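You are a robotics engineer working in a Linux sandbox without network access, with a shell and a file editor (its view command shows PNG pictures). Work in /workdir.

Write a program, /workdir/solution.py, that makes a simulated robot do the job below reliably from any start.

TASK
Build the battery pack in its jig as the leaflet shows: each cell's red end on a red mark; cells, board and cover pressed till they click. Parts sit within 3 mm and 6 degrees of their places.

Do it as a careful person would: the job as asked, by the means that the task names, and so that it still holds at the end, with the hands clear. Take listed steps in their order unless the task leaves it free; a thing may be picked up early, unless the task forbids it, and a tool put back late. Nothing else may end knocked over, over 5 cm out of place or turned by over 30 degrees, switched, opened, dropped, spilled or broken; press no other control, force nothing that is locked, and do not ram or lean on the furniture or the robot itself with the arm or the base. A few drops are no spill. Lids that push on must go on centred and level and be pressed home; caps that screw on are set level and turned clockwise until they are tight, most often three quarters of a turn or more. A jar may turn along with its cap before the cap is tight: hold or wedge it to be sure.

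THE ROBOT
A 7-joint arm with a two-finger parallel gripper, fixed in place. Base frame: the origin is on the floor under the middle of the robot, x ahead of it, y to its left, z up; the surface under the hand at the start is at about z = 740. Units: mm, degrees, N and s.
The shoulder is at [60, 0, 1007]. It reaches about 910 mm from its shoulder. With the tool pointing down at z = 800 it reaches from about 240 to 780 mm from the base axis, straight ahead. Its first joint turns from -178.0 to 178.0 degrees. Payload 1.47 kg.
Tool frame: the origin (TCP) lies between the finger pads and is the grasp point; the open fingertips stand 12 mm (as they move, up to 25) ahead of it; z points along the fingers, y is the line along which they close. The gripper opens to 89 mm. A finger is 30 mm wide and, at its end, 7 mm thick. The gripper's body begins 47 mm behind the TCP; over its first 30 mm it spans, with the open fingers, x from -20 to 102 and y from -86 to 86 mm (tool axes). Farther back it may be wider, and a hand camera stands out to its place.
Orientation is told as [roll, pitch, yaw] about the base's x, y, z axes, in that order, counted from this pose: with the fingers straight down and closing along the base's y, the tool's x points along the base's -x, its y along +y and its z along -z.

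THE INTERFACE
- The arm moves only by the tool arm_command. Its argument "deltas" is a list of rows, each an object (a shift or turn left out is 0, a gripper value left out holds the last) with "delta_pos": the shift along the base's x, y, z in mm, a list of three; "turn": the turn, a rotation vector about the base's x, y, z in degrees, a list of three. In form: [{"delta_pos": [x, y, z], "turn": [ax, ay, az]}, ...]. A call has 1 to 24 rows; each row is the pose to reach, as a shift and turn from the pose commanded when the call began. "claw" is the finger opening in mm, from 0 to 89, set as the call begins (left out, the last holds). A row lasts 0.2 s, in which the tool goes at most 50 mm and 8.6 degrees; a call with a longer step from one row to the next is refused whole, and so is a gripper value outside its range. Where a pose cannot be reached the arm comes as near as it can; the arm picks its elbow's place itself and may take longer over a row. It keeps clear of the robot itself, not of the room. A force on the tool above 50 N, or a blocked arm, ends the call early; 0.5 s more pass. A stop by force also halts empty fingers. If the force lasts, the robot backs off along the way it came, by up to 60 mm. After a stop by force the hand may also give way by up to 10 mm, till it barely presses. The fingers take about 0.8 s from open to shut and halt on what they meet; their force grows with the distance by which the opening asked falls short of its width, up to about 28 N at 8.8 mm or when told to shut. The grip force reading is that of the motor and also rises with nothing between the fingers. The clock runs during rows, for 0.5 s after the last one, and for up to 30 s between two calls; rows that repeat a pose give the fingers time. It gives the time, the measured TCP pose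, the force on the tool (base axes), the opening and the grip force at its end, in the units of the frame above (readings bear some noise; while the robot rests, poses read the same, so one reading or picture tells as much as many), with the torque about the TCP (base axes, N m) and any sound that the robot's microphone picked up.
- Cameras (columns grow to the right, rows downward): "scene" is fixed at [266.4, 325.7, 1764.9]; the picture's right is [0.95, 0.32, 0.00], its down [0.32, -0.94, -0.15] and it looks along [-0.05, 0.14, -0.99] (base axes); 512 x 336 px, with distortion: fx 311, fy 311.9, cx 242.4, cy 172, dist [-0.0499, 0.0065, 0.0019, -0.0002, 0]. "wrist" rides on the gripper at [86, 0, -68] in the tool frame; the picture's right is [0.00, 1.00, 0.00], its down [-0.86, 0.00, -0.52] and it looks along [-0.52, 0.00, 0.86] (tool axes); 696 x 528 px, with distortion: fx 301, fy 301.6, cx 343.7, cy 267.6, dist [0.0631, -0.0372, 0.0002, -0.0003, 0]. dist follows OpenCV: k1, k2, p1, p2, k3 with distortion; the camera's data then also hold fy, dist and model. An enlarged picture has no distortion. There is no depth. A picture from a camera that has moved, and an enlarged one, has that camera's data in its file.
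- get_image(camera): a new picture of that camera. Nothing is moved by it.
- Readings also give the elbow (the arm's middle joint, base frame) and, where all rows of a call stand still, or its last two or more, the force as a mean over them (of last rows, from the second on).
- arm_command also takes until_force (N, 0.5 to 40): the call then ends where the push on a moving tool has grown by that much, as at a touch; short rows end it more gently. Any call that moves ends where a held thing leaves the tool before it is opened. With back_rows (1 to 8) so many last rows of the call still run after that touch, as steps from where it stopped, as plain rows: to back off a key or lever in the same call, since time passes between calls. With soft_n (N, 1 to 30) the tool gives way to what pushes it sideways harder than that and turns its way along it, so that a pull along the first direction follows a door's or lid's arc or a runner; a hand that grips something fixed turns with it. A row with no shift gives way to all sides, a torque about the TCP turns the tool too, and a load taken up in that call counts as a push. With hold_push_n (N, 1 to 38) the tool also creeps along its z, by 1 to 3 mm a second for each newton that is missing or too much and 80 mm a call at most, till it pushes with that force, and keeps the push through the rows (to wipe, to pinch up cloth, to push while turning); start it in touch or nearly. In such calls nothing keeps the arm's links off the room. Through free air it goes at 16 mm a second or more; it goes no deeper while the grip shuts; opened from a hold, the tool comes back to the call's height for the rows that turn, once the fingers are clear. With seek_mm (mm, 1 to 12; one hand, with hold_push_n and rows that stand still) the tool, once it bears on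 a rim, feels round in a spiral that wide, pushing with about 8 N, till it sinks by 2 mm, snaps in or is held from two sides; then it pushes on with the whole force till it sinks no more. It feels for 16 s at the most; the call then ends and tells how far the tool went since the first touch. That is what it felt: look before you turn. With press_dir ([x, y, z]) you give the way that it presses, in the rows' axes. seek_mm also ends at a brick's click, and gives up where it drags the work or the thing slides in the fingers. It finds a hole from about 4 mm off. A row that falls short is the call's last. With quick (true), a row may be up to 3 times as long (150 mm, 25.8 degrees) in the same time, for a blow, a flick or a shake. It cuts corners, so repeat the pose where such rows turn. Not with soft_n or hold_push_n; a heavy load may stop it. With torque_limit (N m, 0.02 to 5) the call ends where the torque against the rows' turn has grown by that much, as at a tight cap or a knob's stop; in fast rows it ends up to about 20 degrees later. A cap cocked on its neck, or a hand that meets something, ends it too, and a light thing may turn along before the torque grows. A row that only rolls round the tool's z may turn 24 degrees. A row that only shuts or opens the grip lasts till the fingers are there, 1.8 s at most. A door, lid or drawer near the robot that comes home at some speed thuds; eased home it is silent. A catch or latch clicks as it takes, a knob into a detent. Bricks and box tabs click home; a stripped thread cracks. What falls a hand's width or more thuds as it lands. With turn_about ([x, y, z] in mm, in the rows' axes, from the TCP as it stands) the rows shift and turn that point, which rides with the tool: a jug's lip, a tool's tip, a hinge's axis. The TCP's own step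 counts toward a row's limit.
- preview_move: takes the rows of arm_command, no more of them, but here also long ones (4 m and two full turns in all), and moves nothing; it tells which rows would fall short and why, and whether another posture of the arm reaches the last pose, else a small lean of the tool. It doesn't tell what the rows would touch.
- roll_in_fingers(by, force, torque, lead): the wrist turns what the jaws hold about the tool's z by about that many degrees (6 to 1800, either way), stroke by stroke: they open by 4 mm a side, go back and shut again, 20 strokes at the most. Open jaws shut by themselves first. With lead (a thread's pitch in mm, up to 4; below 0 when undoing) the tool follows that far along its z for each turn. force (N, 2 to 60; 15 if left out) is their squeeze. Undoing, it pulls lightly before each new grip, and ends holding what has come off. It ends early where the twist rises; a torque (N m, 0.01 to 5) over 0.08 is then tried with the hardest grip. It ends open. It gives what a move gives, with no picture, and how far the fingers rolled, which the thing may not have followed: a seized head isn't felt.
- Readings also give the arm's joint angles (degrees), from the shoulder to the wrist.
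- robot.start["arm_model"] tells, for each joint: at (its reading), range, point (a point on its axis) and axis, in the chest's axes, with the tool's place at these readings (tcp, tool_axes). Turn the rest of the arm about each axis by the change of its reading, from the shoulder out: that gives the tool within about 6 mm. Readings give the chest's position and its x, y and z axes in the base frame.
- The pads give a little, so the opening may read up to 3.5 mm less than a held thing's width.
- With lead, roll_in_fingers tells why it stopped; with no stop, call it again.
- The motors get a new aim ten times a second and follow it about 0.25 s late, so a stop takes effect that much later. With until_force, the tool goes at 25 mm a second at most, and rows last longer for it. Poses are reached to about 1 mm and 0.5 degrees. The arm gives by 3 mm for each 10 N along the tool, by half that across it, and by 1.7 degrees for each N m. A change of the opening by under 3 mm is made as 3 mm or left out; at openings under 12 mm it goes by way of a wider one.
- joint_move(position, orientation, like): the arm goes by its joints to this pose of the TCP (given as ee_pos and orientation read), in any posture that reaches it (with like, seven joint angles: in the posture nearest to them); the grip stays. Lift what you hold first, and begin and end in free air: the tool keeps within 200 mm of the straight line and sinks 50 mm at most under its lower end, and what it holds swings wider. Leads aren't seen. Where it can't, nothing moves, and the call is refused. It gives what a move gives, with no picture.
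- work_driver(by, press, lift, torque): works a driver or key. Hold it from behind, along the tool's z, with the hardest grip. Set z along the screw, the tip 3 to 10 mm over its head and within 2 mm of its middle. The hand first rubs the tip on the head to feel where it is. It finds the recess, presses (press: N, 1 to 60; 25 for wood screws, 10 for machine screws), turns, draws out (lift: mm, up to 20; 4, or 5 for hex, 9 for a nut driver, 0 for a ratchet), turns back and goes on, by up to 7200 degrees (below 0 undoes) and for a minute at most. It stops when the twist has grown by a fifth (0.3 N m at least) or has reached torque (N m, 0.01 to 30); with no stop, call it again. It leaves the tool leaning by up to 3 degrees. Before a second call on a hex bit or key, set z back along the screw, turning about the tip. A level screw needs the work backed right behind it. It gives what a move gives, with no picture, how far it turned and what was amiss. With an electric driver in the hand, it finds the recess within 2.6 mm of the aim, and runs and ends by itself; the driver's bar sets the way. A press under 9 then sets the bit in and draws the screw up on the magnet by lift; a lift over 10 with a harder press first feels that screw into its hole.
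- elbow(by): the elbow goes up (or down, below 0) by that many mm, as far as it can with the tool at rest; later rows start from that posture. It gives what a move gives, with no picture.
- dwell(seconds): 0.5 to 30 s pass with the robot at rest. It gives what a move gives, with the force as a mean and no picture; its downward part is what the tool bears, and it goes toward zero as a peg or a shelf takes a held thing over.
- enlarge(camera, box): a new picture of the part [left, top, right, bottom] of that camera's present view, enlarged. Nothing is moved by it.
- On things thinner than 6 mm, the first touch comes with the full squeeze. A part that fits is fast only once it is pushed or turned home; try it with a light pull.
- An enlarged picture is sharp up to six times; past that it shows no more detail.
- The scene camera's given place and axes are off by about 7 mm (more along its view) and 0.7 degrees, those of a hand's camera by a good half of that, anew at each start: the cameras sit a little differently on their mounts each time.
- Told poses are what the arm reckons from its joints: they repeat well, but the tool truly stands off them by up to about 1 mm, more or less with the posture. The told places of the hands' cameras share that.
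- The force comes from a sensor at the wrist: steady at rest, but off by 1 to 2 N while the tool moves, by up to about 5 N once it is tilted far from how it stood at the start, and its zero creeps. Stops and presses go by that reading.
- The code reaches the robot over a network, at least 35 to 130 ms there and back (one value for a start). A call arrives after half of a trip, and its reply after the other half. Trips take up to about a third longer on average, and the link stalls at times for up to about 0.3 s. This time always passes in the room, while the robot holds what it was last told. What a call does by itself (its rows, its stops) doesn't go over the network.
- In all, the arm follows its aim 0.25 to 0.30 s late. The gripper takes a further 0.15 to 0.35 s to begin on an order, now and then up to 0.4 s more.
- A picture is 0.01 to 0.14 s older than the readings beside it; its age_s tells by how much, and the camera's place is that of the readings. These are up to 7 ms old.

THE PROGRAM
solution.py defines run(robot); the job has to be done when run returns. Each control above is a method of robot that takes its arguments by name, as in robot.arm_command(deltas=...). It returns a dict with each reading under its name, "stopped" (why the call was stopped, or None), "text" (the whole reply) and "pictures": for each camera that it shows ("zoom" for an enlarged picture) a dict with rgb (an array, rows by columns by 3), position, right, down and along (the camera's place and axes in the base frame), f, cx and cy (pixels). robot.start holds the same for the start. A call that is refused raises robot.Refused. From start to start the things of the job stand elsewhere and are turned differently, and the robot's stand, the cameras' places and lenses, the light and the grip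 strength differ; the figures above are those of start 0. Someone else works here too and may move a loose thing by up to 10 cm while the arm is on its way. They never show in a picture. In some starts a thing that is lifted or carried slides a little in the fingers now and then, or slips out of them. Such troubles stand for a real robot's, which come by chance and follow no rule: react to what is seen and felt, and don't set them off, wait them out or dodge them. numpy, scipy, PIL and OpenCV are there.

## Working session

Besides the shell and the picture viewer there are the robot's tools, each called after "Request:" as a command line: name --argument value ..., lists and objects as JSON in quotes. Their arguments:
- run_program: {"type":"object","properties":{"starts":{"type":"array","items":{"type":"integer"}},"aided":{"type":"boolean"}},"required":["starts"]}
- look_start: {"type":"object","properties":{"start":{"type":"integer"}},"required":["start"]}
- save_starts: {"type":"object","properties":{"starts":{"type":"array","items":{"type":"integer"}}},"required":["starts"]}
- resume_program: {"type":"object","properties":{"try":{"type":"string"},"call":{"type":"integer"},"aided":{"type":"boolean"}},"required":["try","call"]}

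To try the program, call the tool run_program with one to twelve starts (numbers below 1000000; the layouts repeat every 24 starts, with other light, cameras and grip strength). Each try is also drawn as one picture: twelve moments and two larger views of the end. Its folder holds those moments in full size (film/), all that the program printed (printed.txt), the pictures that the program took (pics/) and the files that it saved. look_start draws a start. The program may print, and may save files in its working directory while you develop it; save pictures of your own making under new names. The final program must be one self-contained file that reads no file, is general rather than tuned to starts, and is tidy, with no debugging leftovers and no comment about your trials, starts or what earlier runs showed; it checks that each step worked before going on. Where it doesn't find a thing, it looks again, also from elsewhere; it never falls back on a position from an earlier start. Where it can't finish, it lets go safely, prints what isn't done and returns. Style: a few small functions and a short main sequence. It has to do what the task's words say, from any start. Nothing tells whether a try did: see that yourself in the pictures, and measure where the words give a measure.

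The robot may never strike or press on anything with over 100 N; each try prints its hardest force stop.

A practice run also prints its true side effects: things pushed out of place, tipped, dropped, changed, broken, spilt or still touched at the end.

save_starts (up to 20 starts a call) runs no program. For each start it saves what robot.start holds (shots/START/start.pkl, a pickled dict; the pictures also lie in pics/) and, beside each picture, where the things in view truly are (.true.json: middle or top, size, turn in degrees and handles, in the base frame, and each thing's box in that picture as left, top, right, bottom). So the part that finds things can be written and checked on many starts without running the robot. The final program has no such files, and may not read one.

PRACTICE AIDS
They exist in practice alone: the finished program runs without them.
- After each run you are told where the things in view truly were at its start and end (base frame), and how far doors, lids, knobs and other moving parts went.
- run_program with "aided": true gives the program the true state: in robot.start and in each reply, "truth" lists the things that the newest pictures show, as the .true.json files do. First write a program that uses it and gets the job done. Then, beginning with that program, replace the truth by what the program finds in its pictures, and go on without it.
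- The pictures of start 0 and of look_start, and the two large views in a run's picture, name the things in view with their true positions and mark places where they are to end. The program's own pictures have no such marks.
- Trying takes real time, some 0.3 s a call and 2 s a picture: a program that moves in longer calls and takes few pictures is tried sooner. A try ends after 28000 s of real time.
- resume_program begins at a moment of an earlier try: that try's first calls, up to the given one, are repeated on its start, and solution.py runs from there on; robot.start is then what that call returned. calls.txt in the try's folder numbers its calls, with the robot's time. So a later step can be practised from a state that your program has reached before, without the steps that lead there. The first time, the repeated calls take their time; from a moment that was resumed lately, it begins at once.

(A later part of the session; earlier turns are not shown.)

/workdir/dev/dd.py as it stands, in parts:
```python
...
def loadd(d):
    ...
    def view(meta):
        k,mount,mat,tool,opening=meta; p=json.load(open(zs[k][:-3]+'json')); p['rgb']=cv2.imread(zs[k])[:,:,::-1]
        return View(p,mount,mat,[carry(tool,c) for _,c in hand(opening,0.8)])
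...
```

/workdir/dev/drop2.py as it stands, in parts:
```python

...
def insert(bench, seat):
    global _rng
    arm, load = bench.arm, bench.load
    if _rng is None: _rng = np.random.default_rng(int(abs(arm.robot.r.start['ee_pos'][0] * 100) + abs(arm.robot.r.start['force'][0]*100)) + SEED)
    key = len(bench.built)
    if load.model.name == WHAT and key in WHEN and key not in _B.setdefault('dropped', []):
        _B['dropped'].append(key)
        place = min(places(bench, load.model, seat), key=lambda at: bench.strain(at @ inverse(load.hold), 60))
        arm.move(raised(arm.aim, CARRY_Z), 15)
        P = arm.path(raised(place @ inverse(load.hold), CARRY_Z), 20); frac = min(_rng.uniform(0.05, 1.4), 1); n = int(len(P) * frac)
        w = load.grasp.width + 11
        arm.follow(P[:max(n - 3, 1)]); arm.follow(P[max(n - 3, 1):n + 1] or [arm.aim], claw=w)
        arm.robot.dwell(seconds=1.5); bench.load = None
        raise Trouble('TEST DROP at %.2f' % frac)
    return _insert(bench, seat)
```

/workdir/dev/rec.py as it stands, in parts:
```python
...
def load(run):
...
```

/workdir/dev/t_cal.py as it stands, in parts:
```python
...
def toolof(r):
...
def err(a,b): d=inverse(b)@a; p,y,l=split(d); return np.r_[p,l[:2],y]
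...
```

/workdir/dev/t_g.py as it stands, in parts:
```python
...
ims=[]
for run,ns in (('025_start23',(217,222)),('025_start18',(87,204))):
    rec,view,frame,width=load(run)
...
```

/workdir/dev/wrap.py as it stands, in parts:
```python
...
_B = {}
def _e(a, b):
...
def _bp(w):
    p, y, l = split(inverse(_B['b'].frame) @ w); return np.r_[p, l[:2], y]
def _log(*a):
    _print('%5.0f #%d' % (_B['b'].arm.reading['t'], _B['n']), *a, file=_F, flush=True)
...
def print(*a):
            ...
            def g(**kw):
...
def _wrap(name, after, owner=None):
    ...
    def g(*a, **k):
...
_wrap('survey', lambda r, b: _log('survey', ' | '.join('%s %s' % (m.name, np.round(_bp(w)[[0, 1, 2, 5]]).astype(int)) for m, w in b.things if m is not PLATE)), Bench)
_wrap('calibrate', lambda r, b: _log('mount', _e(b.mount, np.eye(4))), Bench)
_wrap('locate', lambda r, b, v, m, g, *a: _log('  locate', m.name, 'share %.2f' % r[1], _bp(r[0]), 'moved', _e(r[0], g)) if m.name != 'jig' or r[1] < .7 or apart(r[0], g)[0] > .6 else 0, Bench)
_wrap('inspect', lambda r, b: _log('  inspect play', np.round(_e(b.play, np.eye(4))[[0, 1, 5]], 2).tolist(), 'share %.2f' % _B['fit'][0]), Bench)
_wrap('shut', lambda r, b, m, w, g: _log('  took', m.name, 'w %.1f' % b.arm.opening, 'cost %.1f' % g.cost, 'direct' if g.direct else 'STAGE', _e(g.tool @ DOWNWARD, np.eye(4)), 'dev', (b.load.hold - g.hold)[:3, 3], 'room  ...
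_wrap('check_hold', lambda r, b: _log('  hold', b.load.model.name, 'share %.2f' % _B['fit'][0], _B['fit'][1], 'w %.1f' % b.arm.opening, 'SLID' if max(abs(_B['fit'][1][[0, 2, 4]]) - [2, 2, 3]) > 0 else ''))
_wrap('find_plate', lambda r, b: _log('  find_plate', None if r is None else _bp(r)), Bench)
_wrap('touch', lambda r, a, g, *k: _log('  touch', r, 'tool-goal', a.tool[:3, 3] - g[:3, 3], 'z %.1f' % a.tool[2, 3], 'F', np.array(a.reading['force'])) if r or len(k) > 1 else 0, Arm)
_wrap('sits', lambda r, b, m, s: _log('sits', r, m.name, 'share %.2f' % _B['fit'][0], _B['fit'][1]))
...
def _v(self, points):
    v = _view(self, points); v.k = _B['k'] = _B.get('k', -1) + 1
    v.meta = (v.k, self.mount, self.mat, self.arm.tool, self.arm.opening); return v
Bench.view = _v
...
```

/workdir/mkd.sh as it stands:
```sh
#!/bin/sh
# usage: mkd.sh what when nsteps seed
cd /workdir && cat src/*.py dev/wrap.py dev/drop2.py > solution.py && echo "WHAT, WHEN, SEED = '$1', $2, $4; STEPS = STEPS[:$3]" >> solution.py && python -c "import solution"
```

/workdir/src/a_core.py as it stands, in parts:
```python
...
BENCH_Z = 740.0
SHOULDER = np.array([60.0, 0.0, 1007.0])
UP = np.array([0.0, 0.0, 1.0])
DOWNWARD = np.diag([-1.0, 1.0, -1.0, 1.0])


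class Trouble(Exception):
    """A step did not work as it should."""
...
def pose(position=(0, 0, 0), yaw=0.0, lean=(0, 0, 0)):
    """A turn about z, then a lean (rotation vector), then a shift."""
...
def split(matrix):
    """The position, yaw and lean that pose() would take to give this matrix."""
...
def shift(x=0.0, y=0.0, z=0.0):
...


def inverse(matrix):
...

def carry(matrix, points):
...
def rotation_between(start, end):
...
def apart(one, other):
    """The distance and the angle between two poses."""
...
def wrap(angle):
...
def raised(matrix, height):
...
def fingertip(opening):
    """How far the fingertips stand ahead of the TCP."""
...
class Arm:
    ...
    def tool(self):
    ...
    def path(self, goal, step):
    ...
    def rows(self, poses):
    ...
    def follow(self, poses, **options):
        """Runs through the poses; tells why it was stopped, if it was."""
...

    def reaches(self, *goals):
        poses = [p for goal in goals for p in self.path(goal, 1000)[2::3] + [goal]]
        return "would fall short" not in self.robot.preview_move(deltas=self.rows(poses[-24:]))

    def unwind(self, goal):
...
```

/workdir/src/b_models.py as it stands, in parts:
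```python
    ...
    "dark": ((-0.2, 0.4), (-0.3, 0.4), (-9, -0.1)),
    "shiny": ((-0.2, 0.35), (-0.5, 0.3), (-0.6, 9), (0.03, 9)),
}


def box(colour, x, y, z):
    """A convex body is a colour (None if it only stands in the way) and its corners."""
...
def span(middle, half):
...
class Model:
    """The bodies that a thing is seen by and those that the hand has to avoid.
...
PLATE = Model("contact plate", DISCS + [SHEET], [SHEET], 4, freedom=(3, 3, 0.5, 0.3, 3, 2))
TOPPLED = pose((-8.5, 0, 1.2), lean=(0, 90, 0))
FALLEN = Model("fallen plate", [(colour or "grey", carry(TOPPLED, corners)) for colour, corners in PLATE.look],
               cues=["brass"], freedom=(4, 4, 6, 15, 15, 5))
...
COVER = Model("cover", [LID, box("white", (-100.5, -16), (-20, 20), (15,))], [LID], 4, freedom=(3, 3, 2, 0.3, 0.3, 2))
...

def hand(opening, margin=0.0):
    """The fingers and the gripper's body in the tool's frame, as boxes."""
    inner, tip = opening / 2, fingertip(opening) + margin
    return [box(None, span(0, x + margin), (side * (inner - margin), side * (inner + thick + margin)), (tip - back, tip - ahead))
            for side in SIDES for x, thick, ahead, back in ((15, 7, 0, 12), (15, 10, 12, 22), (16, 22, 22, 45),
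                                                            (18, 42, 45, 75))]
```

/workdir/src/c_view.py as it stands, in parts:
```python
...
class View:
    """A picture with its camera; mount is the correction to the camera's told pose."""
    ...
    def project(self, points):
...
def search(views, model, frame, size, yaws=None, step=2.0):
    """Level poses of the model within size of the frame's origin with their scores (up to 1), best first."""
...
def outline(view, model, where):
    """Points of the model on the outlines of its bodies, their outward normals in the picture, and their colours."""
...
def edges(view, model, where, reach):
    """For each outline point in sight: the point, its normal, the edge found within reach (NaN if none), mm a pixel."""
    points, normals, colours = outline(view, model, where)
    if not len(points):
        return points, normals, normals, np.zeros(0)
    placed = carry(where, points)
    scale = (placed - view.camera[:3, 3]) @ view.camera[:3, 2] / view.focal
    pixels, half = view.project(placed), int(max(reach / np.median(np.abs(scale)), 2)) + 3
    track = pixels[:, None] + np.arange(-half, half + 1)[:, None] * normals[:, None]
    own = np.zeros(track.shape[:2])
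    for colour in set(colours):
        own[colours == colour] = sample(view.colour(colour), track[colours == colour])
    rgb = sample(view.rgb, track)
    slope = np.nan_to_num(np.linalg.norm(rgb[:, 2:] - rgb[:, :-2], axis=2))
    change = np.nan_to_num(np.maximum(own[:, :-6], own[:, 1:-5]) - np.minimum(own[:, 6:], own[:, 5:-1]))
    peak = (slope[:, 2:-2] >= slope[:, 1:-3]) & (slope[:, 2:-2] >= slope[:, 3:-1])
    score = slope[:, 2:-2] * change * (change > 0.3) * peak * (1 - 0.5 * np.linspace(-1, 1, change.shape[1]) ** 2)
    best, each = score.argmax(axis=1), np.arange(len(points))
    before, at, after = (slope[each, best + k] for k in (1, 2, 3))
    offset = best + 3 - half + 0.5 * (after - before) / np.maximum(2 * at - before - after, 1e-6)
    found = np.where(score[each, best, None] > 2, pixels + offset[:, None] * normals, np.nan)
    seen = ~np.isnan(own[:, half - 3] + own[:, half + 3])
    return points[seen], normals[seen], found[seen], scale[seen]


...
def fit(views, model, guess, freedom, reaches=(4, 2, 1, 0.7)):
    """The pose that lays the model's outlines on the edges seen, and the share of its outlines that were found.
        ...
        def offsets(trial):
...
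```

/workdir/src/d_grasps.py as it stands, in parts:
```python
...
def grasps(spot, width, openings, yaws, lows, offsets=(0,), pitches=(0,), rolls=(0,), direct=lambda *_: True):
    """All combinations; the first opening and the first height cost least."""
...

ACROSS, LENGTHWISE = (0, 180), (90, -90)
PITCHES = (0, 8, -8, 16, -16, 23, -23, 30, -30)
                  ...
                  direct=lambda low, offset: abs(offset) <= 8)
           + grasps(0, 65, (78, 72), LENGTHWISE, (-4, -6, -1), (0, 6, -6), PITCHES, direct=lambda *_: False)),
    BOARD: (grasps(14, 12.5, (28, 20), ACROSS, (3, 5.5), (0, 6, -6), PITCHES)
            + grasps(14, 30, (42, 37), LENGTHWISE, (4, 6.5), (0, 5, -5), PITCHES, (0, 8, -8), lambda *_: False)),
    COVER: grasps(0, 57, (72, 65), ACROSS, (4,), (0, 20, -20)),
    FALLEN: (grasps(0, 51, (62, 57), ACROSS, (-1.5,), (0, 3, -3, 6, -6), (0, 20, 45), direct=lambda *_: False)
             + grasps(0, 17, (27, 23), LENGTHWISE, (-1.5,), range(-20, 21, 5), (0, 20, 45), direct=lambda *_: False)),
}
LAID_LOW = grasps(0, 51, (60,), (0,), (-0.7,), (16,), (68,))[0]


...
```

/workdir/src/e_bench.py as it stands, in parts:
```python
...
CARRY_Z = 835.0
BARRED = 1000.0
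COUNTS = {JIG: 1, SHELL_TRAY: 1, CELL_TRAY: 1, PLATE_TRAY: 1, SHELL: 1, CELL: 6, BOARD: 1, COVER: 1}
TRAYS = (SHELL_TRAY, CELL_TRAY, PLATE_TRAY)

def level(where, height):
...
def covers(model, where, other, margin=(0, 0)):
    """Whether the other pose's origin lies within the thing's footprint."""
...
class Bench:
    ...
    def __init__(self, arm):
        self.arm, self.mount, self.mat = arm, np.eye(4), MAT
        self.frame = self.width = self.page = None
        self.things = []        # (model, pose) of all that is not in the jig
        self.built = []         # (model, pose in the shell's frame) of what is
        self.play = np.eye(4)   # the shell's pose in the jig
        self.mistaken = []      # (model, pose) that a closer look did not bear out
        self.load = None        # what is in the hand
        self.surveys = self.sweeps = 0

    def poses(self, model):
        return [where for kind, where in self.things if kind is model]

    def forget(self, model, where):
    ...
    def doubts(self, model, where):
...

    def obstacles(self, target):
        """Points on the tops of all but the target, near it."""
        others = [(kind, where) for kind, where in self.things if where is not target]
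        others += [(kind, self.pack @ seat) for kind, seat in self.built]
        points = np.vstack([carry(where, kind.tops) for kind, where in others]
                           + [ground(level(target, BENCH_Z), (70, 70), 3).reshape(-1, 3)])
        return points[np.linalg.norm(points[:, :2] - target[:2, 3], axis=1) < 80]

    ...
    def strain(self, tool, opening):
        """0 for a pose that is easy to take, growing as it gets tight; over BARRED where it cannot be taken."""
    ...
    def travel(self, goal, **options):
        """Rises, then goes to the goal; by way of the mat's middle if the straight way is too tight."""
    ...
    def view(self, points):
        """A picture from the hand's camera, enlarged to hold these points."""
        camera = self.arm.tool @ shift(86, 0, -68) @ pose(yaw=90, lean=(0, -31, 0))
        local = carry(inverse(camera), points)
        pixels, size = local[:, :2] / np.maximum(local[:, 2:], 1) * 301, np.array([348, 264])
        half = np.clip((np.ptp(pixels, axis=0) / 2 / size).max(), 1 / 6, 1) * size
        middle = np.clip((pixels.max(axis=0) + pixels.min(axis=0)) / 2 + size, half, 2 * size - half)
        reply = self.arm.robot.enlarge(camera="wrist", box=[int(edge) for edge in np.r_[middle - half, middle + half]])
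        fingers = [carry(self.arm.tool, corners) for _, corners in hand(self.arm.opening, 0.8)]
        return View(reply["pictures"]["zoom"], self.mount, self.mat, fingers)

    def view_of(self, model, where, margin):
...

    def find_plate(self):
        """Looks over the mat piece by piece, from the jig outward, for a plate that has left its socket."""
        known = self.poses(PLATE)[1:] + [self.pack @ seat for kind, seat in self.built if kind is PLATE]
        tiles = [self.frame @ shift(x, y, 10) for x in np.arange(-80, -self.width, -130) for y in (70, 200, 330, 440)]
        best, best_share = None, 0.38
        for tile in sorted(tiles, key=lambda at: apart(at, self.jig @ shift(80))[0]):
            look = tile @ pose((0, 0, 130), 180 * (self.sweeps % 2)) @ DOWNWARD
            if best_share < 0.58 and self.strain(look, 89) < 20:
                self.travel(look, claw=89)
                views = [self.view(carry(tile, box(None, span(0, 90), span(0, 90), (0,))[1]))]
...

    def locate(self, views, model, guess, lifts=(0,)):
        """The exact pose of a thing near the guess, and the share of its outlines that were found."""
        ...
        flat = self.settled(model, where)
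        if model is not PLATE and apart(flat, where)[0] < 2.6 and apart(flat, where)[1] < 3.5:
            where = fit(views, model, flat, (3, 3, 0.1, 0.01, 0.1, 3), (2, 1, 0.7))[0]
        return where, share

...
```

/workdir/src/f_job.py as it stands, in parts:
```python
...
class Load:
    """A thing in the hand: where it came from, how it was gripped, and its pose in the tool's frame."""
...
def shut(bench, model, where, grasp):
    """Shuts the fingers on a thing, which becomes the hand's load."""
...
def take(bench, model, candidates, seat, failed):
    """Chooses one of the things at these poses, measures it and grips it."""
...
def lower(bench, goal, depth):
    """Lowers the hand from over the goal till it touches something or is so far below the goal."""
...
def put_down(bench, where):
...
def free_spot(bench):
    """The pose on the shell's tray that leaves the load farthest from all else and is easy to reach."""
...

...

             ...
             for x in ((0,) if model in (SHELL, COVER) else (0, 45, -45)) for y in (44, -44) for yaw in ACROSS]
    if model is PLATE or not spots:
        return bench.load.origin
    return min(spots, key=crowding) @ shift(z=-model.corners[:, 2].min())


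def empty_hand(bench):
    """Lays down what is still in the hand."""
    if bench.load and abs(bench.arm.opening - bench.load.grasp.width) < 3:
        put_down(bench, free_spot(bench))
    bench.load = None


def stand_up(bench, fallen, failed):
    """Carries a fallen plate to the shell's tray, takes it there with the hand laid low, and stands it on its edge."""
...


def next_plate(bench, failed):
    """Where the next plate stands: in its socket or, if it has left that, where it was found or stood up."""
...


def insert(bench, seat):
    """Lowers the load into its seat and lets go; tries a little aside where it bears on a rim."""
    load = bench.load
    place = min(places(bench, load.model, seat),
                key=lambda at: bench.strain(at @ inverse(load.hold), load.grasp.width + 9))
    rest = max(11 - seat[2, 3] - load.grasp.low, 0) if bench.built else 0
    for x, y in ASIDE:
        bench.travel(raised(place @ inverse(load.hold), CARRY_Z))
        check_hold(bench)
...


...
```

View /workdir/pics/a.png

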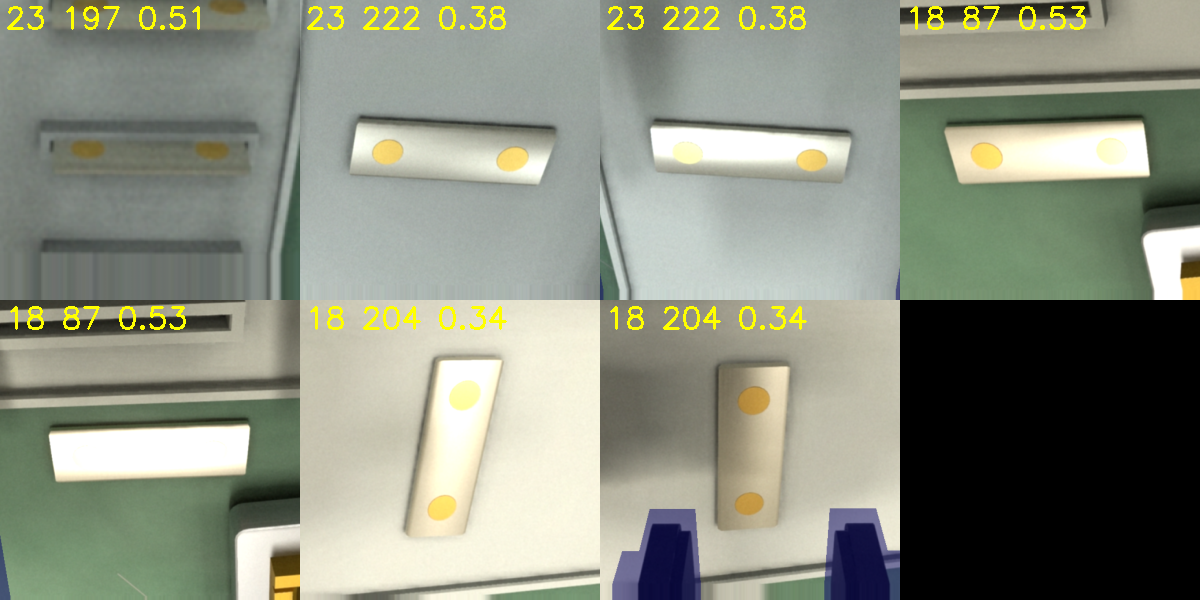

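```bash
cd /workdir; python - <<'E'
import re
p='src/c_view.py'; s=open(p).read()
s=s.replace('''    change = np.nan_to_num(np.maximum(own[:, :-6], own[:, 1:-5]) - np.minimum(own[:, 6:], own[:, 5:-1]))
''','''    change = np.nan_to_num(np.maximum(own[:, :-6], own[:, 1:-5]) - np.minimum(own[:, 6:], own[:, 5:-1]))
    change[colours == "any"] = 0.31
''')
open(p,'w').write(s)
p='src/b_models.py'; s=open(p).read()
s=s.replace('''    "shiny": ((-0.2, 0.35), (-0.5, 0.3), (-0.6, 9), (0.03, 9)),
''','''    "shiny": ((-0.2, 0.35), (-0.5, 0.3), (-0.6, 9), (0.03, 9)),
    "any": ((-9, 9),),
''')
s=s.replace('(colour or "grey", carry(TOPPLED','(colour or "any", carry(TOPPLED')
open(p,'w').write(s)
E
cd dev; cat > t_g2.py <<'E'
from rec import *
from multiprocessing import Pool
def one(a):
    run,k=a
    rec,view,frame,width=load(run)
    rs=[r for r in rec if r['by']=='find_plate' and r['views'][0][0]==k]
    v=view(rs[0]['views'][0]); tool=rs[0]['views'][0][3]
    tile=pose((tool[0,3],tool[1,3],750),split(frame)[1])
    out=[]
    for (s,guess),lean in product(search([v],FALLEN,tile,(72,72),(-90,90),1.5)[:5],(0,45,-45,85,-85)):
        w,sh=fit([v],FALLEN,guess@pose(lean=(0,lean,0)),FALLEN.freedom,(5,3,2,1))
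        P,n,f,sc=edges(v,FALLEN,w,1); _,_,col=outline(v,FALLEN,w)
        d=Model('d',[b if b[0]=='brass' else (None,b[1]) for b in FALLEN.look],cues=['brass'])
        P,n,f,sc=edges(v,d,w,1); ok=np.linalg.norm(v.project(carry(w,P))-f,axis=1)<2 if len(P) else np.zeros(1)
        out.append((sh,ok.sum()/max(len(ok),40),s,np.round(carry(inverse(frame),w[:3,3])),np.degrees(np.arcsin(abs(w[2,0])))))
    out.sort(key=lambda o:-o[0]); keep=[]
    for o in out:
        if all(np.linalg.norm(o[3][:2]-q[3][:2])>12 for q in keep): keep.append(o)
    return [(run[-2:],rs[0]['n'])+o for o in keep if o[0]>0.45]
jobs=[]
for run in ('025_start18','025_start20','025_start23'):
    rec,_,_,_=load(run); ks=sorted({r['views'][0][0] for r in rec if r['by']=='find_plate'}); jobs+=[(run,k) for k in ks]
print(len(jobs))
with Pool(os.cpu_count()) as p: R=sum(p.map(one,jobs),[])
pickle.dump(R,open('g2.pkl','wb'))
G={}
for r in R: G.setdefault((r[0],)+tuple(np.round(r[5][:2]/20).astype(int)),[]).append(r)
for k,v in sorted(G.items()): print(k[0],v[0][5],' '.join('#%d %.2f/%.2f/%.0f'%(r[1],r[2],r[3],r[6]) for r in v[:5]).replace('0.','.'))
E
nproc; time python t_g2.py
```

```text
2
151
18 [-540.  169.    8.] #127 .53/.75/12 #127 .46/.64/7 #229 .49/.67/12 #320 .50/.45/24
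18 [-549.  301.   10.] #184 .47/.51/41 #281 .47/.62/43 #372 .48/.60/43
18 [-528.  176.    4.] #141 .82/.65/21 #174 .80/.65/17 #188 .91/.92/2 #243 .80/.68/21 #271 .72/.51/24
18 [-399.  516.   13.] #178 .60/.51/56 #275 .65/.82/51
18 [-312.  300.   11.] #82 .49/.36/70 #164 .49/.40/70 #261 .49/.39/70 #352 .49/.40/70
18 [-302.  341.    9.] #82 .47/.69/6
18 [-284.  366.    3.] #82 .88/.76/5
18 [-200.  368.   13.] #125 .74/.53/79 #172 .94/.96/87 #180 .93/.97/87 #227 .75/.53/79 #269 .93/.99/87
18 [-157.  365.   12.] #172 .86/1.00/88 #269 .90/1.00/88 #360 .86/1.00/89 #368 .95/.99/88
18 [-142.  389.    8.] #360 .54/.67/30
20 [-535.  298.   19.] #318 .93/1.00/87
20 [-424.  395.    2.] #180 1.00/1.00/4 #208 .96/1.00/5
20 [-429.  424.    9.] #112 .78/.65/8 #152 .89/.76/10
20 [-313.  293.   11.] #98 .46/.40/48 #176 .46/.39/48 #204 .47/.43/61 #300 .47/.42/49 #390 .49/.46/63
20 [-266.  511.   11.] #306 .49/.42/24
20 [-213.  401.   12.] #398 .93/.82/89
20 [-142.  402.   11.] #106 .88/1.00/88 #308 .88/.99/88
23 [-605.  283.   12.] #155 .51/.43/75 #199 .46/.51/55 #251 .49/.35/75
23 [-459.  175.    9.] #191 .79/.83/73 #243 .75/.49/12 #287 .76/.56/4 #323 .78/.71/73 #365 .80/.81/73
23 [-459.  377.    6.] #105 .87/.82/8
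23 [-371.  283.   12.] #141 .48/.26/82
23 [-368.  284.   12.] #237 .49/.49/12
23 [-297.  513.   12.] #193 .54/.39/52 #289 .54/.43/52
23 [-207.  351.   13.] #153 .74/.53/77 #197 .73/.60/84 #249 .71/.47/77 #293 .89/.99/87 #329 .74/.60/84
23 [-165.  351.   12.] #197 .84/1.00/89 #293 .91/1.00/88 #329 .91/1.00/89 #371 .89/1.00/87
real	1m11.847s
user	2m17.959s
sys	0m1.535s
```

```bash
cd /workdir/dev; cat > t_y.py <<'E'
from rec import *
for d in sorted(glob.glob('/workdir/runs/023_start*')):
    rec,frame,width=pickle.load(open(d+'/rec.pkl','rb')); G={}
    for r in rec:
        if r['by']=='check_hold' and r['result'][1]>0.4:
            tool=r['views'][0][3]; h=inverse(tool)@r['result'][0]; g=inverse(tool)@r['guess']
            if abs(g[1,3])<0.01: G.setdefault(r['name'],[]).append(h[1,3])
    m=[r for r in rec if r['by']=='check_hold'][0]['views'][0][1]
    print(d[-2:],' | '.join('%s %s'%(k[:5],' '.join('%.1f'%x for x in v[:6])) for k,v in G.items()), np.round(err(m,np.eye(4)),1))
E
python t_y.py
```

```text
10 shell -0.1 | conta 0.1 -0.2 -0.2 0.1 | cell -0.2 0.0 -0.1 -0.1 0.5 0.0 | board 0.3 | cover -0.1 [ 0.   2.3 -2.1 -0.2  0.1  0.3]
11 shell -0.4 | conta -0.2 -0.6 -0.3 -0.1 | cell -0.2 -0.3 -0.2 -0.2 0.4 0.7 | board -0.3 | cover -0.4 [-0.1 -1.6 -1.7  0.  -0.5  0.2]
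12 shell 0.4 | conta 0.4 0.3 0.4 0.6 | cell 0.4 0.5 0.6 0.3 0.4 0.3 | board 0.2 | cover -0.2 [ 3.7  2.2 -3.1  0.1  0.5 -0.3]
13 shell 0.9 | conta -0.7 -0.9 0.6 1.0 [-2.4  3.   3.8 -0.2  0.3  0.3]
14 shell -1.0 -0.9 | conta -0.9 -0.7 -1.1 -0.8 -1.2 | cell -0.7 1.2 -1.1 -0.9 -0.9 -0.9 | board 0.9 -0.6 | cover 1.1 [-2.5  0.7 -5.3 -0.1 -0.2  0.2]
15 shell -0.4 | conta -0.4 -0.3 -0.5 -0.5 | cell -0.4 -0.5 -0.3 0.7 -0.1 0.6 | board 1.1 | cover -0.5 [ 4.1 -0.4 -2.  -0.3  0.1 -0.2]
16 shell 0.9 | conta -0.9 -1.0 -1.1 -1.0 -0.9 | cell -0.9 -1.1 0.9 -1.0 -0.6 -1.1 | board -0.9 | cover -1.1 [ 2.7 -1.6  5.3  0.   0.1 -0.1]
17 shell -0.4 | conta 0.1 0.3 0.3 0.3 | cell 0.4 0.3 0.1 0.5 0.1 0.8 [ 2.8 -0.   0.3  0.3 -0.3  0.6]
t6 shell 0.2 0.4 0.7 0.5 0.7 | conta -0.5 0.7 0.6 0.6 | cell -0.5 0.5 0.6 0.6 0.7 0.3 | board 0.3 | cover 0.4 [-1.6  1.9  7.3  0.2  0.1 -0.1]
t7 shell -0.5 | conta -0.3 0.4 0.3 0.1 | cell -0.3 0.4 0.4 0.4 -0.4 -0.1 | board 0.0 | cover 0.2 [ 2.3  2.   8.3 -0.4  0.5 -0.1]
t8 shell 0.6 | conta 0.7 0.7 0.5 0.7 0.8 0.4 | cell 0.6 -0.5 -0.4 0.6 -0.7 0.2 | board 0.6 | cover 0.5 [ 0.6  0.9  0.   0.3  0.1 -0.2]
t9 shell 0.5 | conta 0.8 0.6 0.3 0.7 0.7 | cell 0.3 0.7 0.6 0.6 0.8 0.8 | board 0.7 | cover 0.5 [-2.6 -4.1 -5.2  0.1  0.4 -0.1]
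```

```bash
cd /workdir/dev; cat > t_y2.py <<'E'
from rec import *
for run in ('023_start14','023_start16'):
    rec,view,frame,width=load(run)
    for r in rec:
        if r['by']=='check_hold' and r['result'][1]>0.4:
            tool=r['views'][0][3]; h=inverse(tool)@r['result'][0]; g=inverse(tool)@r['guess']; v=view(r['views'][0])
            print(run[-2:],r['name'][:5],'yaw %4.0f'%split(inverse(frame)@tool@DOWNWARD)[1],'cam',np.round((inverse(tool)@v.told)[:3,3],1),'held',np.round(h[:3,3],1),'exp',np.round(g[:3,3],1), 'centre', np.round(v.centre), round(v.focal))
E
python t_y2.py
```

```text
14 shell yaw   -0 cam [ 86.7  -1.1 -68.4] held [ 0.3 -1.  25.9] exp [ 0.4  0.  26.1] centre [338. 269.] 276
14 shell yaw   -0 cam [ 86.6  -0.9 -68.4] held [ 0.2 -0.9 25.9] exp [ 0.4 -0.  26.1] centre [338. 269.] 276
14 conta yaw   -0 cam [ 86.6  -1.1 -68.3] held [ 0.6 -0.9 30.7] exp [ 0.1  0.  30.6] centre [335.  41.] 1057
14 conta yaw    0 cam [ 86.6  -0.8 -68.3] held [ 0.1 -0.7 30.7] exp [ 0.1  0.  31. ] centre [334.  41.] 1064
14 conta yaw    0 cam [ 86.9  -1.2 -68.5] held [-0.  -1.1 30.1] exp [-0.5  0.  30.4] centre [334.  34.] 1064
14 conta yaw   -0 cam [ 86.8  -0.9 -68.4] held [ 0.3 -0.8 30.7] exp [-0.2  0.  30.5] centre [335.  38.] 1059
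14 conta yaw    0 cam [ 86.5  -1.4 -68.3] held [ 0.  -1.2 30.8] exp [-0.2  0.  30.5] centre [335.  38.] 1059
14 cell yaw   -0 cam [ 86.7  -0.7 -68.4] held [-0.6 -0.7 20.7] exp [ 0.1  0.  21.3] centre [337. 113.] 844
14 cell yaw  180 cam [ 86.8   1.  -68.4] held [ 1.6  1.2 21.4] exp [ 0.   0.  21.3] centre [337. 113.] 844
14 cell yaw   -0 cam [ 86.9  -1.2 -68.4] held [ 0.4 -1.1 21.2] exp [-0.3  0.  21.5] centre [337. 113.] 844
14 cell yaw    0 cam [ 86.6  -1.  -68.5] held [-0.9 -0.9 21.5] exp [-0.4  0.  22. ] centre [337. 114.] 849
14 cell yaw   -0 cam [ 86.6  -1.  -68.5] held [ 0.9 -0.9 21.4] exp [ 0.   0.  21.7] centre [337. 116.] 844
14 cell yaw   -0 cam [ 86.8  -0.9 -68.2] held [ 0.9 -0.9 21.5] exp [ 0.3  0.  21.9] centre [337. 119.] 844
14 board yaw  180 cam [ 86.5   0.8 -68.5] held [-21.9   0.9  27.7] exp [-20.2  -0.   28.4] centre [341. 142.] 584
14 board yaw  180 cam [ 86.5   1.1 -68.3] held [-21.7   1.4  27.7] exp [-21.9   0.9  27.7] centre [333. 132.] 601
14 board yaw -180 cam [ 86.8   0.9 -68.4] held [-21.4   1.   27.8] exp [-21.9   0.9  27.7] centre [333. 132.] 601
14 board yaw -180 cam [ 86.4   0.7 -68.2] held [-21.5   0.8  27.7] exp [-21.9   0.9  27.7] centre [333. 132.] 601
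14 board yaw -180 cam [ 86.5   1.  -68.6] held [-21.5   1.1  27.5] exp [-21.9   0.9  27.7] centre [333. 132.] 601
14 board yaw -180 cam [ 86.5   1.  -68.2] held [-20.8   1.2  27.2] exp [-21.9   0.9  27.7] centre [333. 132.] 601
14 board yaw -180 cam [ 86.6   1.1 -68.5] held [-21.5   1.2  27.6] exp [-21.9   0.9  27.7] centre [333. 132.] 601
14 board yaw -180 cam [ 86.5   1.  -68.4] held [-21.8   1.1  27.8] exp [-21.9   0.9  27.7] centre [333. 132.] 601
14 board yaw  180 cam [ 86.4   1.2 -68.3] held [-21.6   1.3  27.6] exp [-21.9   0.9  27.7] centre [333. 132.] 601
14 board yaw  180 cam [ 86.5   1.3 -68.5] held [-21.4   1.4  27.6] exp [-21.9   0.9  27.7] centre [333. 132.] 601
14 board yaw   -0 cam [ 86.6  -0.8 -68.7] held [13.8 -0.6 27.5] exp [13.6  0.  27.9] centre [342. 283.] 440
14 cover yaw  180 cam [ 86.7   1.  -68.1] held [ 0.7  1.1 27.1] exp [ 0.4  0.  26.5] centre [338. 269.] 276
16 shell yaw -164 cam [ 86.4   1.2 -68.5] held [-0.   0.9 25.4] exp [ 0.2  0.  25.6] centre [338. 269.] 276
16 conta yaw   16 cam [ 86.5  -0.7 -68.3] held [-0.8 -0.9 30.6] exp [-0.8  0.  30.5] centre [334.  34.] 1064
16 conta yaw   15 cam [ 86.5  -0.9 -68.6] held [-0.9 -1.  30.3] exp [-0.8  0.  30.5] centre [334.  34.] 1064
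16 conta yaw   15 cam [ 86.4  -1.  -68.5] held [-1.  -1.1 30.8] exp [-0.7  0.  30.9] centre [334.  34.] 1070
16 conta yaw   15 cam [ 86.4  -1.  -68.3] held [-0.7 -1.  30.4] exp [-0.2  0.  30.4] centre [335.  38.] 1059
16 conta yaw   16 cam [ 86.4  -0.8 -68.3] held [ 3.2 -0.9 32.6] exp [ 3.2 -0.  32.4] centre [335.  66.] 1059
16 cell yaw   16 cam [ 86.6  -0.7 -68.2] held [ 0.4 -0.9 21.1] exp [ 0.5  0.  21.5] centre [338. 118.] 840
16 cell yaw   15 cam [ 86.6  -1.2 -68.3] held [ 0.5 -1.1 22.7] exp [-0.3  0.  21.2] centre [337. 111.] 844
16 cell yaw -164 cam [ 86.4   1.  -68.2] held [ 8.9  0.9 21.3] exp [ 8.1 -0.  21.4] centre [338. 165.] 796
16 cell yaw   15 cam [ 86.8  -1.  -68.5] held [ 0.4 -1.  21.2] exp [ 0.5  0.  21.5] centre [338. 118.] 840
16 cell yaw   16 cam [ 86.4  -0.5 -68.4] held [-4.6 -0.6 26.5] exp [-4.   0.  26.7] centre [334.  89.] 1090
16 cell yaw   16 cam [ 86.4  -1.  -68.4] held [ 3.2 -1.1 26.1] exp [ 2.5  0.  26.8] centre [333. 129.] 1159
16 board yaw   15 cam [ 86.5  -0.8 -68.5] held [13.6 -0.9 29.6] exp [14.   0.  29.1] centre [342. 286.] 442
16 cover yaw   16 cam [ 86.4  -0.9 -68.1] held [-0.9 -1.1 33.5] exp [-0.2 -0.  26.7] centre [338. 269.] 276
```

```bash
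cd /workdir/dev; cat > t_y3.py <<'E'
from rec import *
for d in sorted(glob.glob('/workdir/runs/023_start*')):
    rec,frame,width=pickle.load(open(d+'/rec.pkl','rb'))
    zs=sorted(glob.glob(d+'/pics/*_zoom.json'),key=lambda f:int(os.path.basename(f).split('_')[0]))
    M={v[0]:v for r in rec for v in r['views']}; A=[];B=[];Q=[];P=[]
    for k,m in M.items():
        p=json.load(open(zs[k])); T=m[3]
        A.append(np.c_[T[:3,:3],np.eye(3)]); B.append(np.array(p['position'])-T[:3,3]); P.append(T[:3,3])
        C=np.eye(4); C[:3,:3]=np.transpose([p['right'],p['down'],p['along']]); Q.append(rotation_between(T@pose(yaw=90,lean=(0,-31,0)),C))
    A=np.array(A);B=np.array(B); x=np.linalg.lstsq(A.reshape(-1,6),B.ravel(),rcond=None)[0]; res=B-A@x
    print(d[-2:],len(M),'tool',np.round(x[:3],2),'world',np.round(x[3:],2),'res',np.round(res.std(0),2),'rot',np.round(np.mean(Q,0),2),np.round(np.std(Q,0),2))
print(json.load(open(zs[5])))
E
python t_y3.py | cut -c1-900; python - <<'E'
import pickle,glob
for f in sorted(glob.glob('/workdir/shots/*/start.pkl'))[:3]:
    s=pickle.load(open(f,'rb')); print({k:v for k,v in s.items() if k not in('pictures','arm_model','text','truth')})
E
```

```text
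10 77 tool [ 86.59  -0.05 -67.8 ] world [ 0.19 -0.82  0.47] res [0.18 0.18 0.2 ] rot [-0.04  0.11  0.02] [0.11 0.08 0.03]
11 73 tool [ 86.58  -0.08 -67.96] world [-0.5   0.36  0.22] res [0.17 0.16 0.16] rot [-0.02 -0.03  0.09] [0.1  0.08 0.03]
12 79 tool [ 86.56  -0.03 -68.04] world [0.64 0.19 0.14] res [0.16 0.17 0.16] rot [-0.05 -0.12  0.01] [0.07 0.1  0.03]
13 92 tool [ 86.58  -0.01 -67.93] world [0.69 0.23 0.27] res [0.16 0.16 0.16] rot [ 0.03 -0.01  0.04] [0.11 0.08 0.03]
14 94 tool [ 86.6   -0.   -68.05] world [-1.01  0.07  0.33] res [0.16 0.15 0.16] rot [-0.1   0.06  0.04] [0.12 0.07 0.03]
15 88 tool [ 86.56  -0.01 -67.81] world [ 0.54 -0.68  0.5 ] res [0.17 0.19 0.19] rot [-0.01 -0.11 -0.01] [0.07 0.11 0.04]
16 106 tool [ 86.55   0.01 -67.67] world [ 0.12 -0.9   0.67] res [0.17 0.17 0.17] rot [-0.1  -0.01 -0.02] [0.08 0.1  0.03]
17 100 tool [ 86.57  -0.02 -67.9 ] world [0.79 0.06 0.31] res [0.18 0.2  0.22] rot [-0.11 -0.12 -0.05] [0.08 0.1  0.04]
t6 77 tool [ 86.53  -0.01 -67.95] world [-0.14  0.76  0.27] res [0.19 0.18 0.19] rot [-0.12 -0.03  0.03] [0.07 0.09 0.03]
t7 79 tool [ 86.51  -0.03 -67.81] world [ 0.91 -0.22  0.52] res [0.18 0.19 0.18] rot [-0.02 -0.    0.02] [0.09 0.1  0.03]
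t8 79 tool [ 86.56  -0.   -67.7 ] world [-0.21  0.64  0.46] res [0.18 0.17 0.19] rot [-0.05 -0.05 -0.07] [0.07 0.11 0.04]
t9 93 tool [ 86.55   0.03 -67.92] world [0.09 0.69 0.23] res [0.18 0.16 0.18] rot [-0.04 -0.05 -0.04] [0.07 0.09 0.03]
{'position': [-146.9, 469.7, 918.6], 'right': [0.0177, 0.9999, 0.0036], 'down': [0.8572, -0.017, 0.5147], 'along': [0.5147, -0.0061, -0.8574], 'f': 595.5, 'cx': 341.4, 'cy': 375.1, 'age_s': 0.03}
{'stopped': None, 't': 0.0, 'ee_pos': [-13.9, 374.7, 1011.6], 'orientation': [0.0, -0.1, 0.1], 'force': [0.0, 0.0, 0.0], 'moment': [0.0, 0.0, 0.0], 'gripper_width': 88.8, 'grip_force': 0.0, 'joint angles': [100.6, -18.4, 0.5, 128.2, 0.1, 70.2, -79.1], 'elbow': [67.2, -42.0, 1301.9], 'chest position': [-0.1, -0.2, 1007.0], 'chest axes': [[1.0, 0.0, 0.0], [0.0, 1.0, 0.0], [0.0, 0.0, 1.0]]}
{'stopped': None, 't': 0.0, 'ee_pos': [411.2, 170.7, 1019.7], 'orientation': [-0.1, 0.0, -0.1], 'force': [0.0, 0.0, 0.0], 'moment': [0.0, 0.0, 0.0], 'gripper_width': 88.8, 'grip_force': 0.0, 'joint angles': [72.9, -22.9, -40.2, 125.1, -15.3, 73.5, -140.4], 'elbow': [70.1, -83.9, 1292.0], 'chest position': [-0.1, -0.1, 1006.9], 'chest axes': [[1.0, -0.0002, 0.0], [0.0002, 1.0, 0.0], [0.0, 0.0, 1.0]]}
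{'stopped': None, 't': 0.0, 'ee_pos': [92.5, -396.6, 1073.8], 'orientation': [0.0, 0.0, 0.0], 'force': [0.0, 0.0, 0.0], 'moment': [0.0, 0.0, 0.0], 'gripper_width': 88.8, 'grip_force': 0.0, 'joint angles': [-84.5, -15.7, -0.7, 115.6, -0.2, 80.1, 94.9], 'elbow': [56.9, 29.1, 1303.0], 'chest position': [-0.0, 0.1, 1006.9], 'chest axes': [[1.0, 0.0, 0.0], [0.0, 1.0, 0.0], [0.0, 0.0, 1.0]]}
```

```bash
cd /workdir/dev; python - <<'E'
import sys; sys.path.insert(0,'/workdir/dev')
from t_cal import *
o=[]
for f in sorted(glob.glob('/workdir/shots/*/start.pkl')):
    s=pickle.load(open(f,'rb')); o.append(carry(inverse(toolof(s)),s['pictures']['wrist']['position']))
o=np.array(o); print(len(o),o.mean(0),o.std(0),o.min(0),o.max(0))
E
cd /workdir; python - <<'E'
p='src/b_models.py'; s=open(p).read()
s=s.replace('''def hand(opening, margin=0.0):
    """The fingers and the gripper's body in the tool's frame, as boxes."""
    inner, tip = opening / 2, fingertip(opening) + margin
    return [box(None, span(0, x + margin), (side * (inner - margin), side * (inner + thick + margin)), (tip - back, tip - ahead))
            for side in SIDES for x, thick, ahead, back in ((15, 7, 0, 12), (15, 10, 12, 22), (16, 22, 22, 45),
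                                                            (18, 42, 45, 75))]
''','''def fingers(opening, margin=0.8):
    """The fingers in the tool's frame, as boxes."""
    inner, tip = opening / 2 - margin, fingertip(opening) + margin
    pieces = ((15, 7, 0, 12), (15, 10, 12, 22), (16, 22, 22, 45), (18, 42, 45, 75))
    return [box(None, span(0, x + margin), (side * inner, side * (inner + thick + 2 * margin)), (tip - far, tip - near))
            for side in SIDES for x, thick, near, far in pieces]
''')
open(p,'w').write(s)

p='src/a_core.py'; s=open(p).read()
s=s.replace('''DOWNWARD = np.diag([-1.0, 1.0, -1.0, 1.0])
''','''DOWNWARD = np.diag([-1.0, 1.0, -1.0, 1.0])
''')
s=s.replace('''    def reaches(self, *goals):
        poses = [p for goal in goals for p in self.path(goal, 1000)[2::3] + [goal]]
        return "would fall short" not in self.robot.preview_move(deltas=self.rows(poses[-24:]))
''','''    def reaches(self, goal):
        poses = self.path(goal, 40)[1::2] + [goal]
        return "would fall short" not in self.robot.preview_move(deltas=self.rows(poses[-24:]))
''')
open(p,'w').write(s)

p='src/d_grasps.py'; s=open(p).read()
s=s.replace('''    FALLEN: (grasps(0, 51, (62, 57), ACROSS, (-1.5,), (0, 3, -3, 6, -6), (0, 20, 45), direct=lambda *_: False)
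             + grasps(0, 17, (27, 23), LENGTHWISE, (-1.5,), range(-20, 21, 5), (0, 20, 45), direct=lambda *_: False)),
}
LAID_LOW = grasps(0, 51, (60,), (0,), (-0.7,), (16,), (68,))[0]
''','''    FALLEN: (grasps(0, 17, (27, 23), LENGTHWISE, (-1.5,), range(-20, 21, 5), (0, 20, 45), direct=never)
             + grasps(0, 51, (62, 57), ACROSS, (-1.5,), (3, -3, 6, -6), (0, 20, 45), direct=never)),
}
LAID_LOW = grasps(0, 51, (62,), (0,), (-8.8,), (17,), (66,))[0]
''')
s=s.replace('direct=lambda *_: False','direct=never').replace('(0, 8, -8), lambda *_: False','(0, 8, -8), direct=never')
s=s.replace('''ACROSS, LENGTHWISE =''','''def never(*_):
    return False


ACROSS, LENGTHWISE =''')
open(p,'w').write(s)

p='src/e_bench.py'; s=open(p).read()
s=s.replace('''BARRED = 1000.0
''','''BARRED = 1000.0
CAMERA = shift(86.5, 0, -68) @ pose(yaw=90, lean=(0, -31, 0))
''')
s=s.replace('''        self.load = None        # what is in the hand
        self.surveys = self.sweeps = 0
''','''        self.load = None        # what is in the hand
        self.lost_at = None     # where the hand was when it last lost its load
        self.offsets = []       # of the camera's told place from where the tool's told pose puts it
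        self.surveys = 0
''')
s=s.replace('''        camera = self.arm.tool @ shift(86, 0, -68) @ pose(yaw=90, lean=(0, -31, 0))
''','''        camera = self.arm.tool @ CAMERA
''')
s=s.replace('''        fingers = [carry(self.arm.tool, corners) for _, corners in hand(self.arm.opening, 0.8)]
        return View(reply["pictures"]["zoom"], self.mount, self.mat, fingers)
''','''        picture = dict(reply["pictures"]["zoom"])
        self.offsets.append(picture["position"] - camera[:3, 3])
        picture["position"] = picture["position"] - np.mean(self.offsets, axis=0)
        cover = [carry(self.arm.tool, corners) for _, corners in fingers(self.arm.opening)]
        return View(picture, self.mount, self.mat, cover)
''')
a=s.index('    def find_plate(self):'); b=s.index('    def locate(')
s=s[:a]+'''    def fit_plate(self, views, guesses):
        """The best fit of a plate that lies, leans or stands near one of the guesses and is not yet accounted for."""
        known = self.poses(PLATE)[1:] + [self.pack @ seat for kind, seat in self.built if kind is PLATE]
        fits = [fit(views, FALLEN, guess @ pose(lean=(0, lean, 0)), FALLEN.freedom, (5, 3, 2, 1))
                for guess, lean in product(guesses, (0, 45, -45, 85, -85))]
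        fits = [(where, share - 0.1 * self.doubts(FALLEN, where)) for where, share in fits
                if not any(covers(PLATE, at, where, (4, -18)) for at in known)]
        return max(fits, key=lambda item: item[1], default=(None, 0))

    def look_down(self, spot, half):
        """A picture of the bench round a spot, in a list that is empty if the hand cannot go over it."""
        look = level(spot, BENCH_Z + 140) @ DOWNWARD
        if self.strain(look, 89) > 20:
            return []
        self.travel(look, claw=89)
        return [self.view(carry(spot, box(None, span(0, half), span(0, half), (0,))[1]))]

    def find_plate(self):
        """Looks over the mat piece by piece, from where the plate was lost outward, and confirms it from both sides."""
        lost_at = self.poses(PLATE)[0] if self.lost_at is None else self.lost_at
        tiles = [(self.frame @ pose((x, y, 10), yaw), yaw) for x in np.arange(-80, -self.width, -130)
                 for y in (70, 200, 330, 440) for yaw in ACROSS]
        for tile, _ in sorted(tiles, key=lambda item: apart(item[0], lost_at)[0] + item[1] / 2):
            views = self.look_down(tile, 90)
            guesses = search(views, FALLEN, tile, (72, 72), (-90, 90), 1.5)[:5] if views else []
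            where, share = self.fit_plate(views, [guess for _, guess in guesses])
            if share > 0.6:
                spot = shift(*where[:3, 3]) @ pose(yaw=np.degrees(np.arctan2(-where[0, 1], where[1, 1])))
                views += [view for yaw in ACROSS for view in self.look_down(spot @ pose(yaw=yaw), 45)]
                where, share = self.fit_plate(views, [spot @ shift(z=lift) for lift in (0, -6, 6)])
                if share > 0.6:
                    return where
        return None

'''+s[b:]
s=s.replace('''        if model is not PLATE and apart(flat, where)[0] < 2.6 and apart(flat, where)[1] < 3.5:
''','''        distance, angle = apart(flat, where)
        if model is not PLATE and distance < 2.6 and angle < (10 if model is FALLEN else 3.5):
''')
open(p,'w').write(s)

p='src/f_job.py'; s=open(p).read()
s=s.replace('''    if model is PLATE or not spots:
        return bench.load.origin
''','''    if not spots:
        raise Trouble(f"there is no place to lay the {model.name} down")
''')
s=s.replace('''    if bench.load and abs(bench.arm.opening - bench.load.grasp.width) < 3:
        put_down(bench, free_spot(bench))
    bench.load = None
''','''    load = bench.load
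    if load and abs(bench.arm.opening - load.grasp.width) < 3:
        put_down(bench, load.origin if load.model is PLATE else free_spot(bench))
    elif load:
        bench.load, bench.lost_at = None, bench.arm.tool
''')
a=s.index('def stand_up('); b=s.index('def next_plate(')
s=s[:a]+'''def perch(bench):
    """The pose across a corner of the cover in which a plate is best reached by the hand laid low."""
    def cost(where):
        tool = where @ LAID_LOW.tool
        tall = np.vstack([carry(at, kind.tops) for kind, at in bench.things if kind is not COVER])
        x, y, z = carry(inverse(tool), tall).T
        return bench.strain(tool, LAID_LOW.opening) + 20 * np.any((x > -30) & (np.abs(y) < 80) & (z < 30) & (z > -150))

    spots = [at @ pose((i * COVER.size[0], j * COVER.size[1], 15), np.degrees(np.arctan2(j * slope, i))) @ shift(-11)
             for at in bench.poses(COVER) for i in SIDES for j in SIDES for slope in (1, 0.6, 1.7)]
    for where in sorted(spots, key=cost):
        if cost(where) < BARRED and bench.arm.reaches(where @ LAID_LOW.tool):
            return where
    raise Trouble("there is no place to stand a plate up")


def stand_up(bench, fallen, failed):
    """Lays a fallen plate across a corner of the cover, takes it with the hand laid low, and stands it on its edge."""
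    flat = perch(bench)
    take(bench, FALLEN, [fallen], None, failed)
    bench.forget(FALLEN, put_down(bench, min((flat @ pose(yaw=yaw) for yaw in ACROSS),
                                             key=lambda at: bench.strain(at @ inverse(bench.load.hold), 60))))
    bench.travel(raised(flat @ LAID_LOW.tool, CARRY_Z), claw=LAID_LOW.opening)
    lower(bench, flat @ LAID_LOW.tool, 0)
    shut(bench, FALLEN, flat, LAID_LOW)
    bench.load = Load(PLATE, None, LAID_LOW, bench.load.hold @ TOPPLED)
    bench.load.origin = free_spot(bench)
    return put_down(bench, bench.load.origin)


'''+s[b:]
open(p,'w').write(s)
E
grep -n "hand(" dev/*.py | cut -c1-120
```

```text
28 [ 86.38  -0.01 -68.23] [0.5  0.61 0.18] [ 85.4   -1.12 -68.5 ] [ 87.7   0.8 -67.8]
dev/dd.py:8:        return View(p,mount,mat,[carry(tool,c) for _,c in hand(opening,0.8)])
dev/rec.py:9:        return View(p,mount,mat,[carry(tool,c) for _,c in hand(opening,0.8)])
dev/t_cal.py:7:    T=toolof(e[1]); return View(e[0],mount,mat,[carry(T,c) for _,c in hand(e[1]['gripper_width'],0.8)])
```

```bash
cd /workdir; python - <<'E'
p='src/e_bench.py'; s=open(p).read()
s=s.replace('''    def obstacles(self, target):''','''    def obstacles(self, target, radius=80):''').replace("axis=1) < 80]","axis=1) < radius]")
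open(p,'w').write(s)
p='src/f_job.py'; s=open(p).read()
a=s.index('def perch('); b=s.index('def stand_up(')
s=s[:a]+'''def perch(bench):
    """The pose across a corner of the cover in which a plate is best reached by the hand laid low."""
    options = []
    for cover, i, j, slope in product(bench.poses(COVER), SIDES, SIDES, (1, 0.6, 1.7)):
        where = cover @ pose(COVER.size * (i, j, 1), np.degrees(np.arctan2(j * slope, i))) @ shift(-11)
        x, y, z = carry(inverse(where @ LAID_LOW.tool), bench.obstacles(cover, 400)).T
        if not np.any((z < 28) & (x > z / 5 - 22) & (np.abs(y) < 55 - z / 2)):
            options.append((bench.strain(where @ LAID_LOW.tool, LAID_LOW.opening) + abs(slope - 1), where))
    for cost, where in sorted(options, key=lambda option: option[0]):
        if cost < BARRED and bench.arm.reaches(where @ LAID_LOW.tool):
            return where
    raise Trouble("there is no place to stand a plate up")


'''+s[b:]
open(p,'w').write(s)
p='dev/wrap.py'; s=open(p).read()
s=s.replace("v.meta = (v.k, self.mount, self.mat, self.arm.tool, self.arm.opening); return v","v.meta = (v.k, self.mount, self.mat, self.arm.tool, self.arm.opening, np.mean(self.offsets, axis=0)); return v")
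s=s.replace("'share %.2f' % _B['fit'][0]), Bench)\n_wrap('shut'","'share %.2f' % _B['fit'][0], _j(b)), Bench)\n_wrap('shut'")
s=s.replace("'F', np.array(b.arm.reading['force'])))\n_wrap('check_hold'","'F', np.array(b.arm.reading['force']), _j(b)))\n_wrap('check_hold'")
s=s.replace("def _log(*a):","""def _j(b):
    e = np.array(b.arm.reading['elbow']); w = carry(b.arm.tool, (0, 0, -247)); n = np.cross(UP, w - SHOULDER); n /= np.linalg.norm(n)
    return 'J%s el %.0f' % (np.round(b.arm.reading['joint angles']).astype(int).tolist(), (e - SHOULDER) @ n)
def _log(*a):""")
s=s.replace("_wrap('touch'","_wrap('perch', lambda r, b: _log('  perch', _bp(r)))\n_wrap('touch'")
s=s.replace("_wrap('calibrate', lambda r, b: _log('mount', _e(b.mount, np.eye(4))), Bench)","_wrap('calibrate', lambda r, b: _log('mount', _e(b.mount, np.eye(4)), 'bias', np.mean(b.offsets, axis=0)), Bench)")
s=s.replace("'stretch %.0f'","'stretch %.0f'")
open(p,'w').write(s)
p='dev/rec.py'; s=open(p).read()
s=s.replace("k,mount,mat,tool,opening=meta; p=json.load(open(zs[k][:-3]+'json'));","k,mount,mat,tool,opening=meta[:5]; p=json.load(open(zs[k][:-3]+'json')); p['position']=np.array(p['position'])-(meta[5] if len(meta)>5 else 0);")
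open(p,'w').write(s)
p='dev/drop2.py'; s=open(p).read()
s=s.replace("arm.follow(P[:max(n - 3, 1)]); arm.follow(P[max(n - 3, 1):n + 1] or [arm.aim], claw=w)","""stopped = arm.follow(P[:max(n - 3, 1)])
        if stopped: raise Trouble('natural ' + stopped)
        arm.follow(P[max(n - 3, 1):n + 1] or [arm.aim], claw=w)""")
s=s.replace("arm.robot.dwell(seconds=1.5); bench.load = None","arm.robot.dwell(seconds=1.5)")
open(p,'w').write(s)
E
sed -i 's/hand(opening,0.8)/fingers(opening)/; s/hand(e\[1\]\[.gripper_width.\],0.8)/fingers(e[1]["gripper_width"])/' dev/dd.py dev/rec.py dev/t_cal.py
./mkd.sh "contact plate" "(1,2)" 3 0
```

```text
(no output)
```

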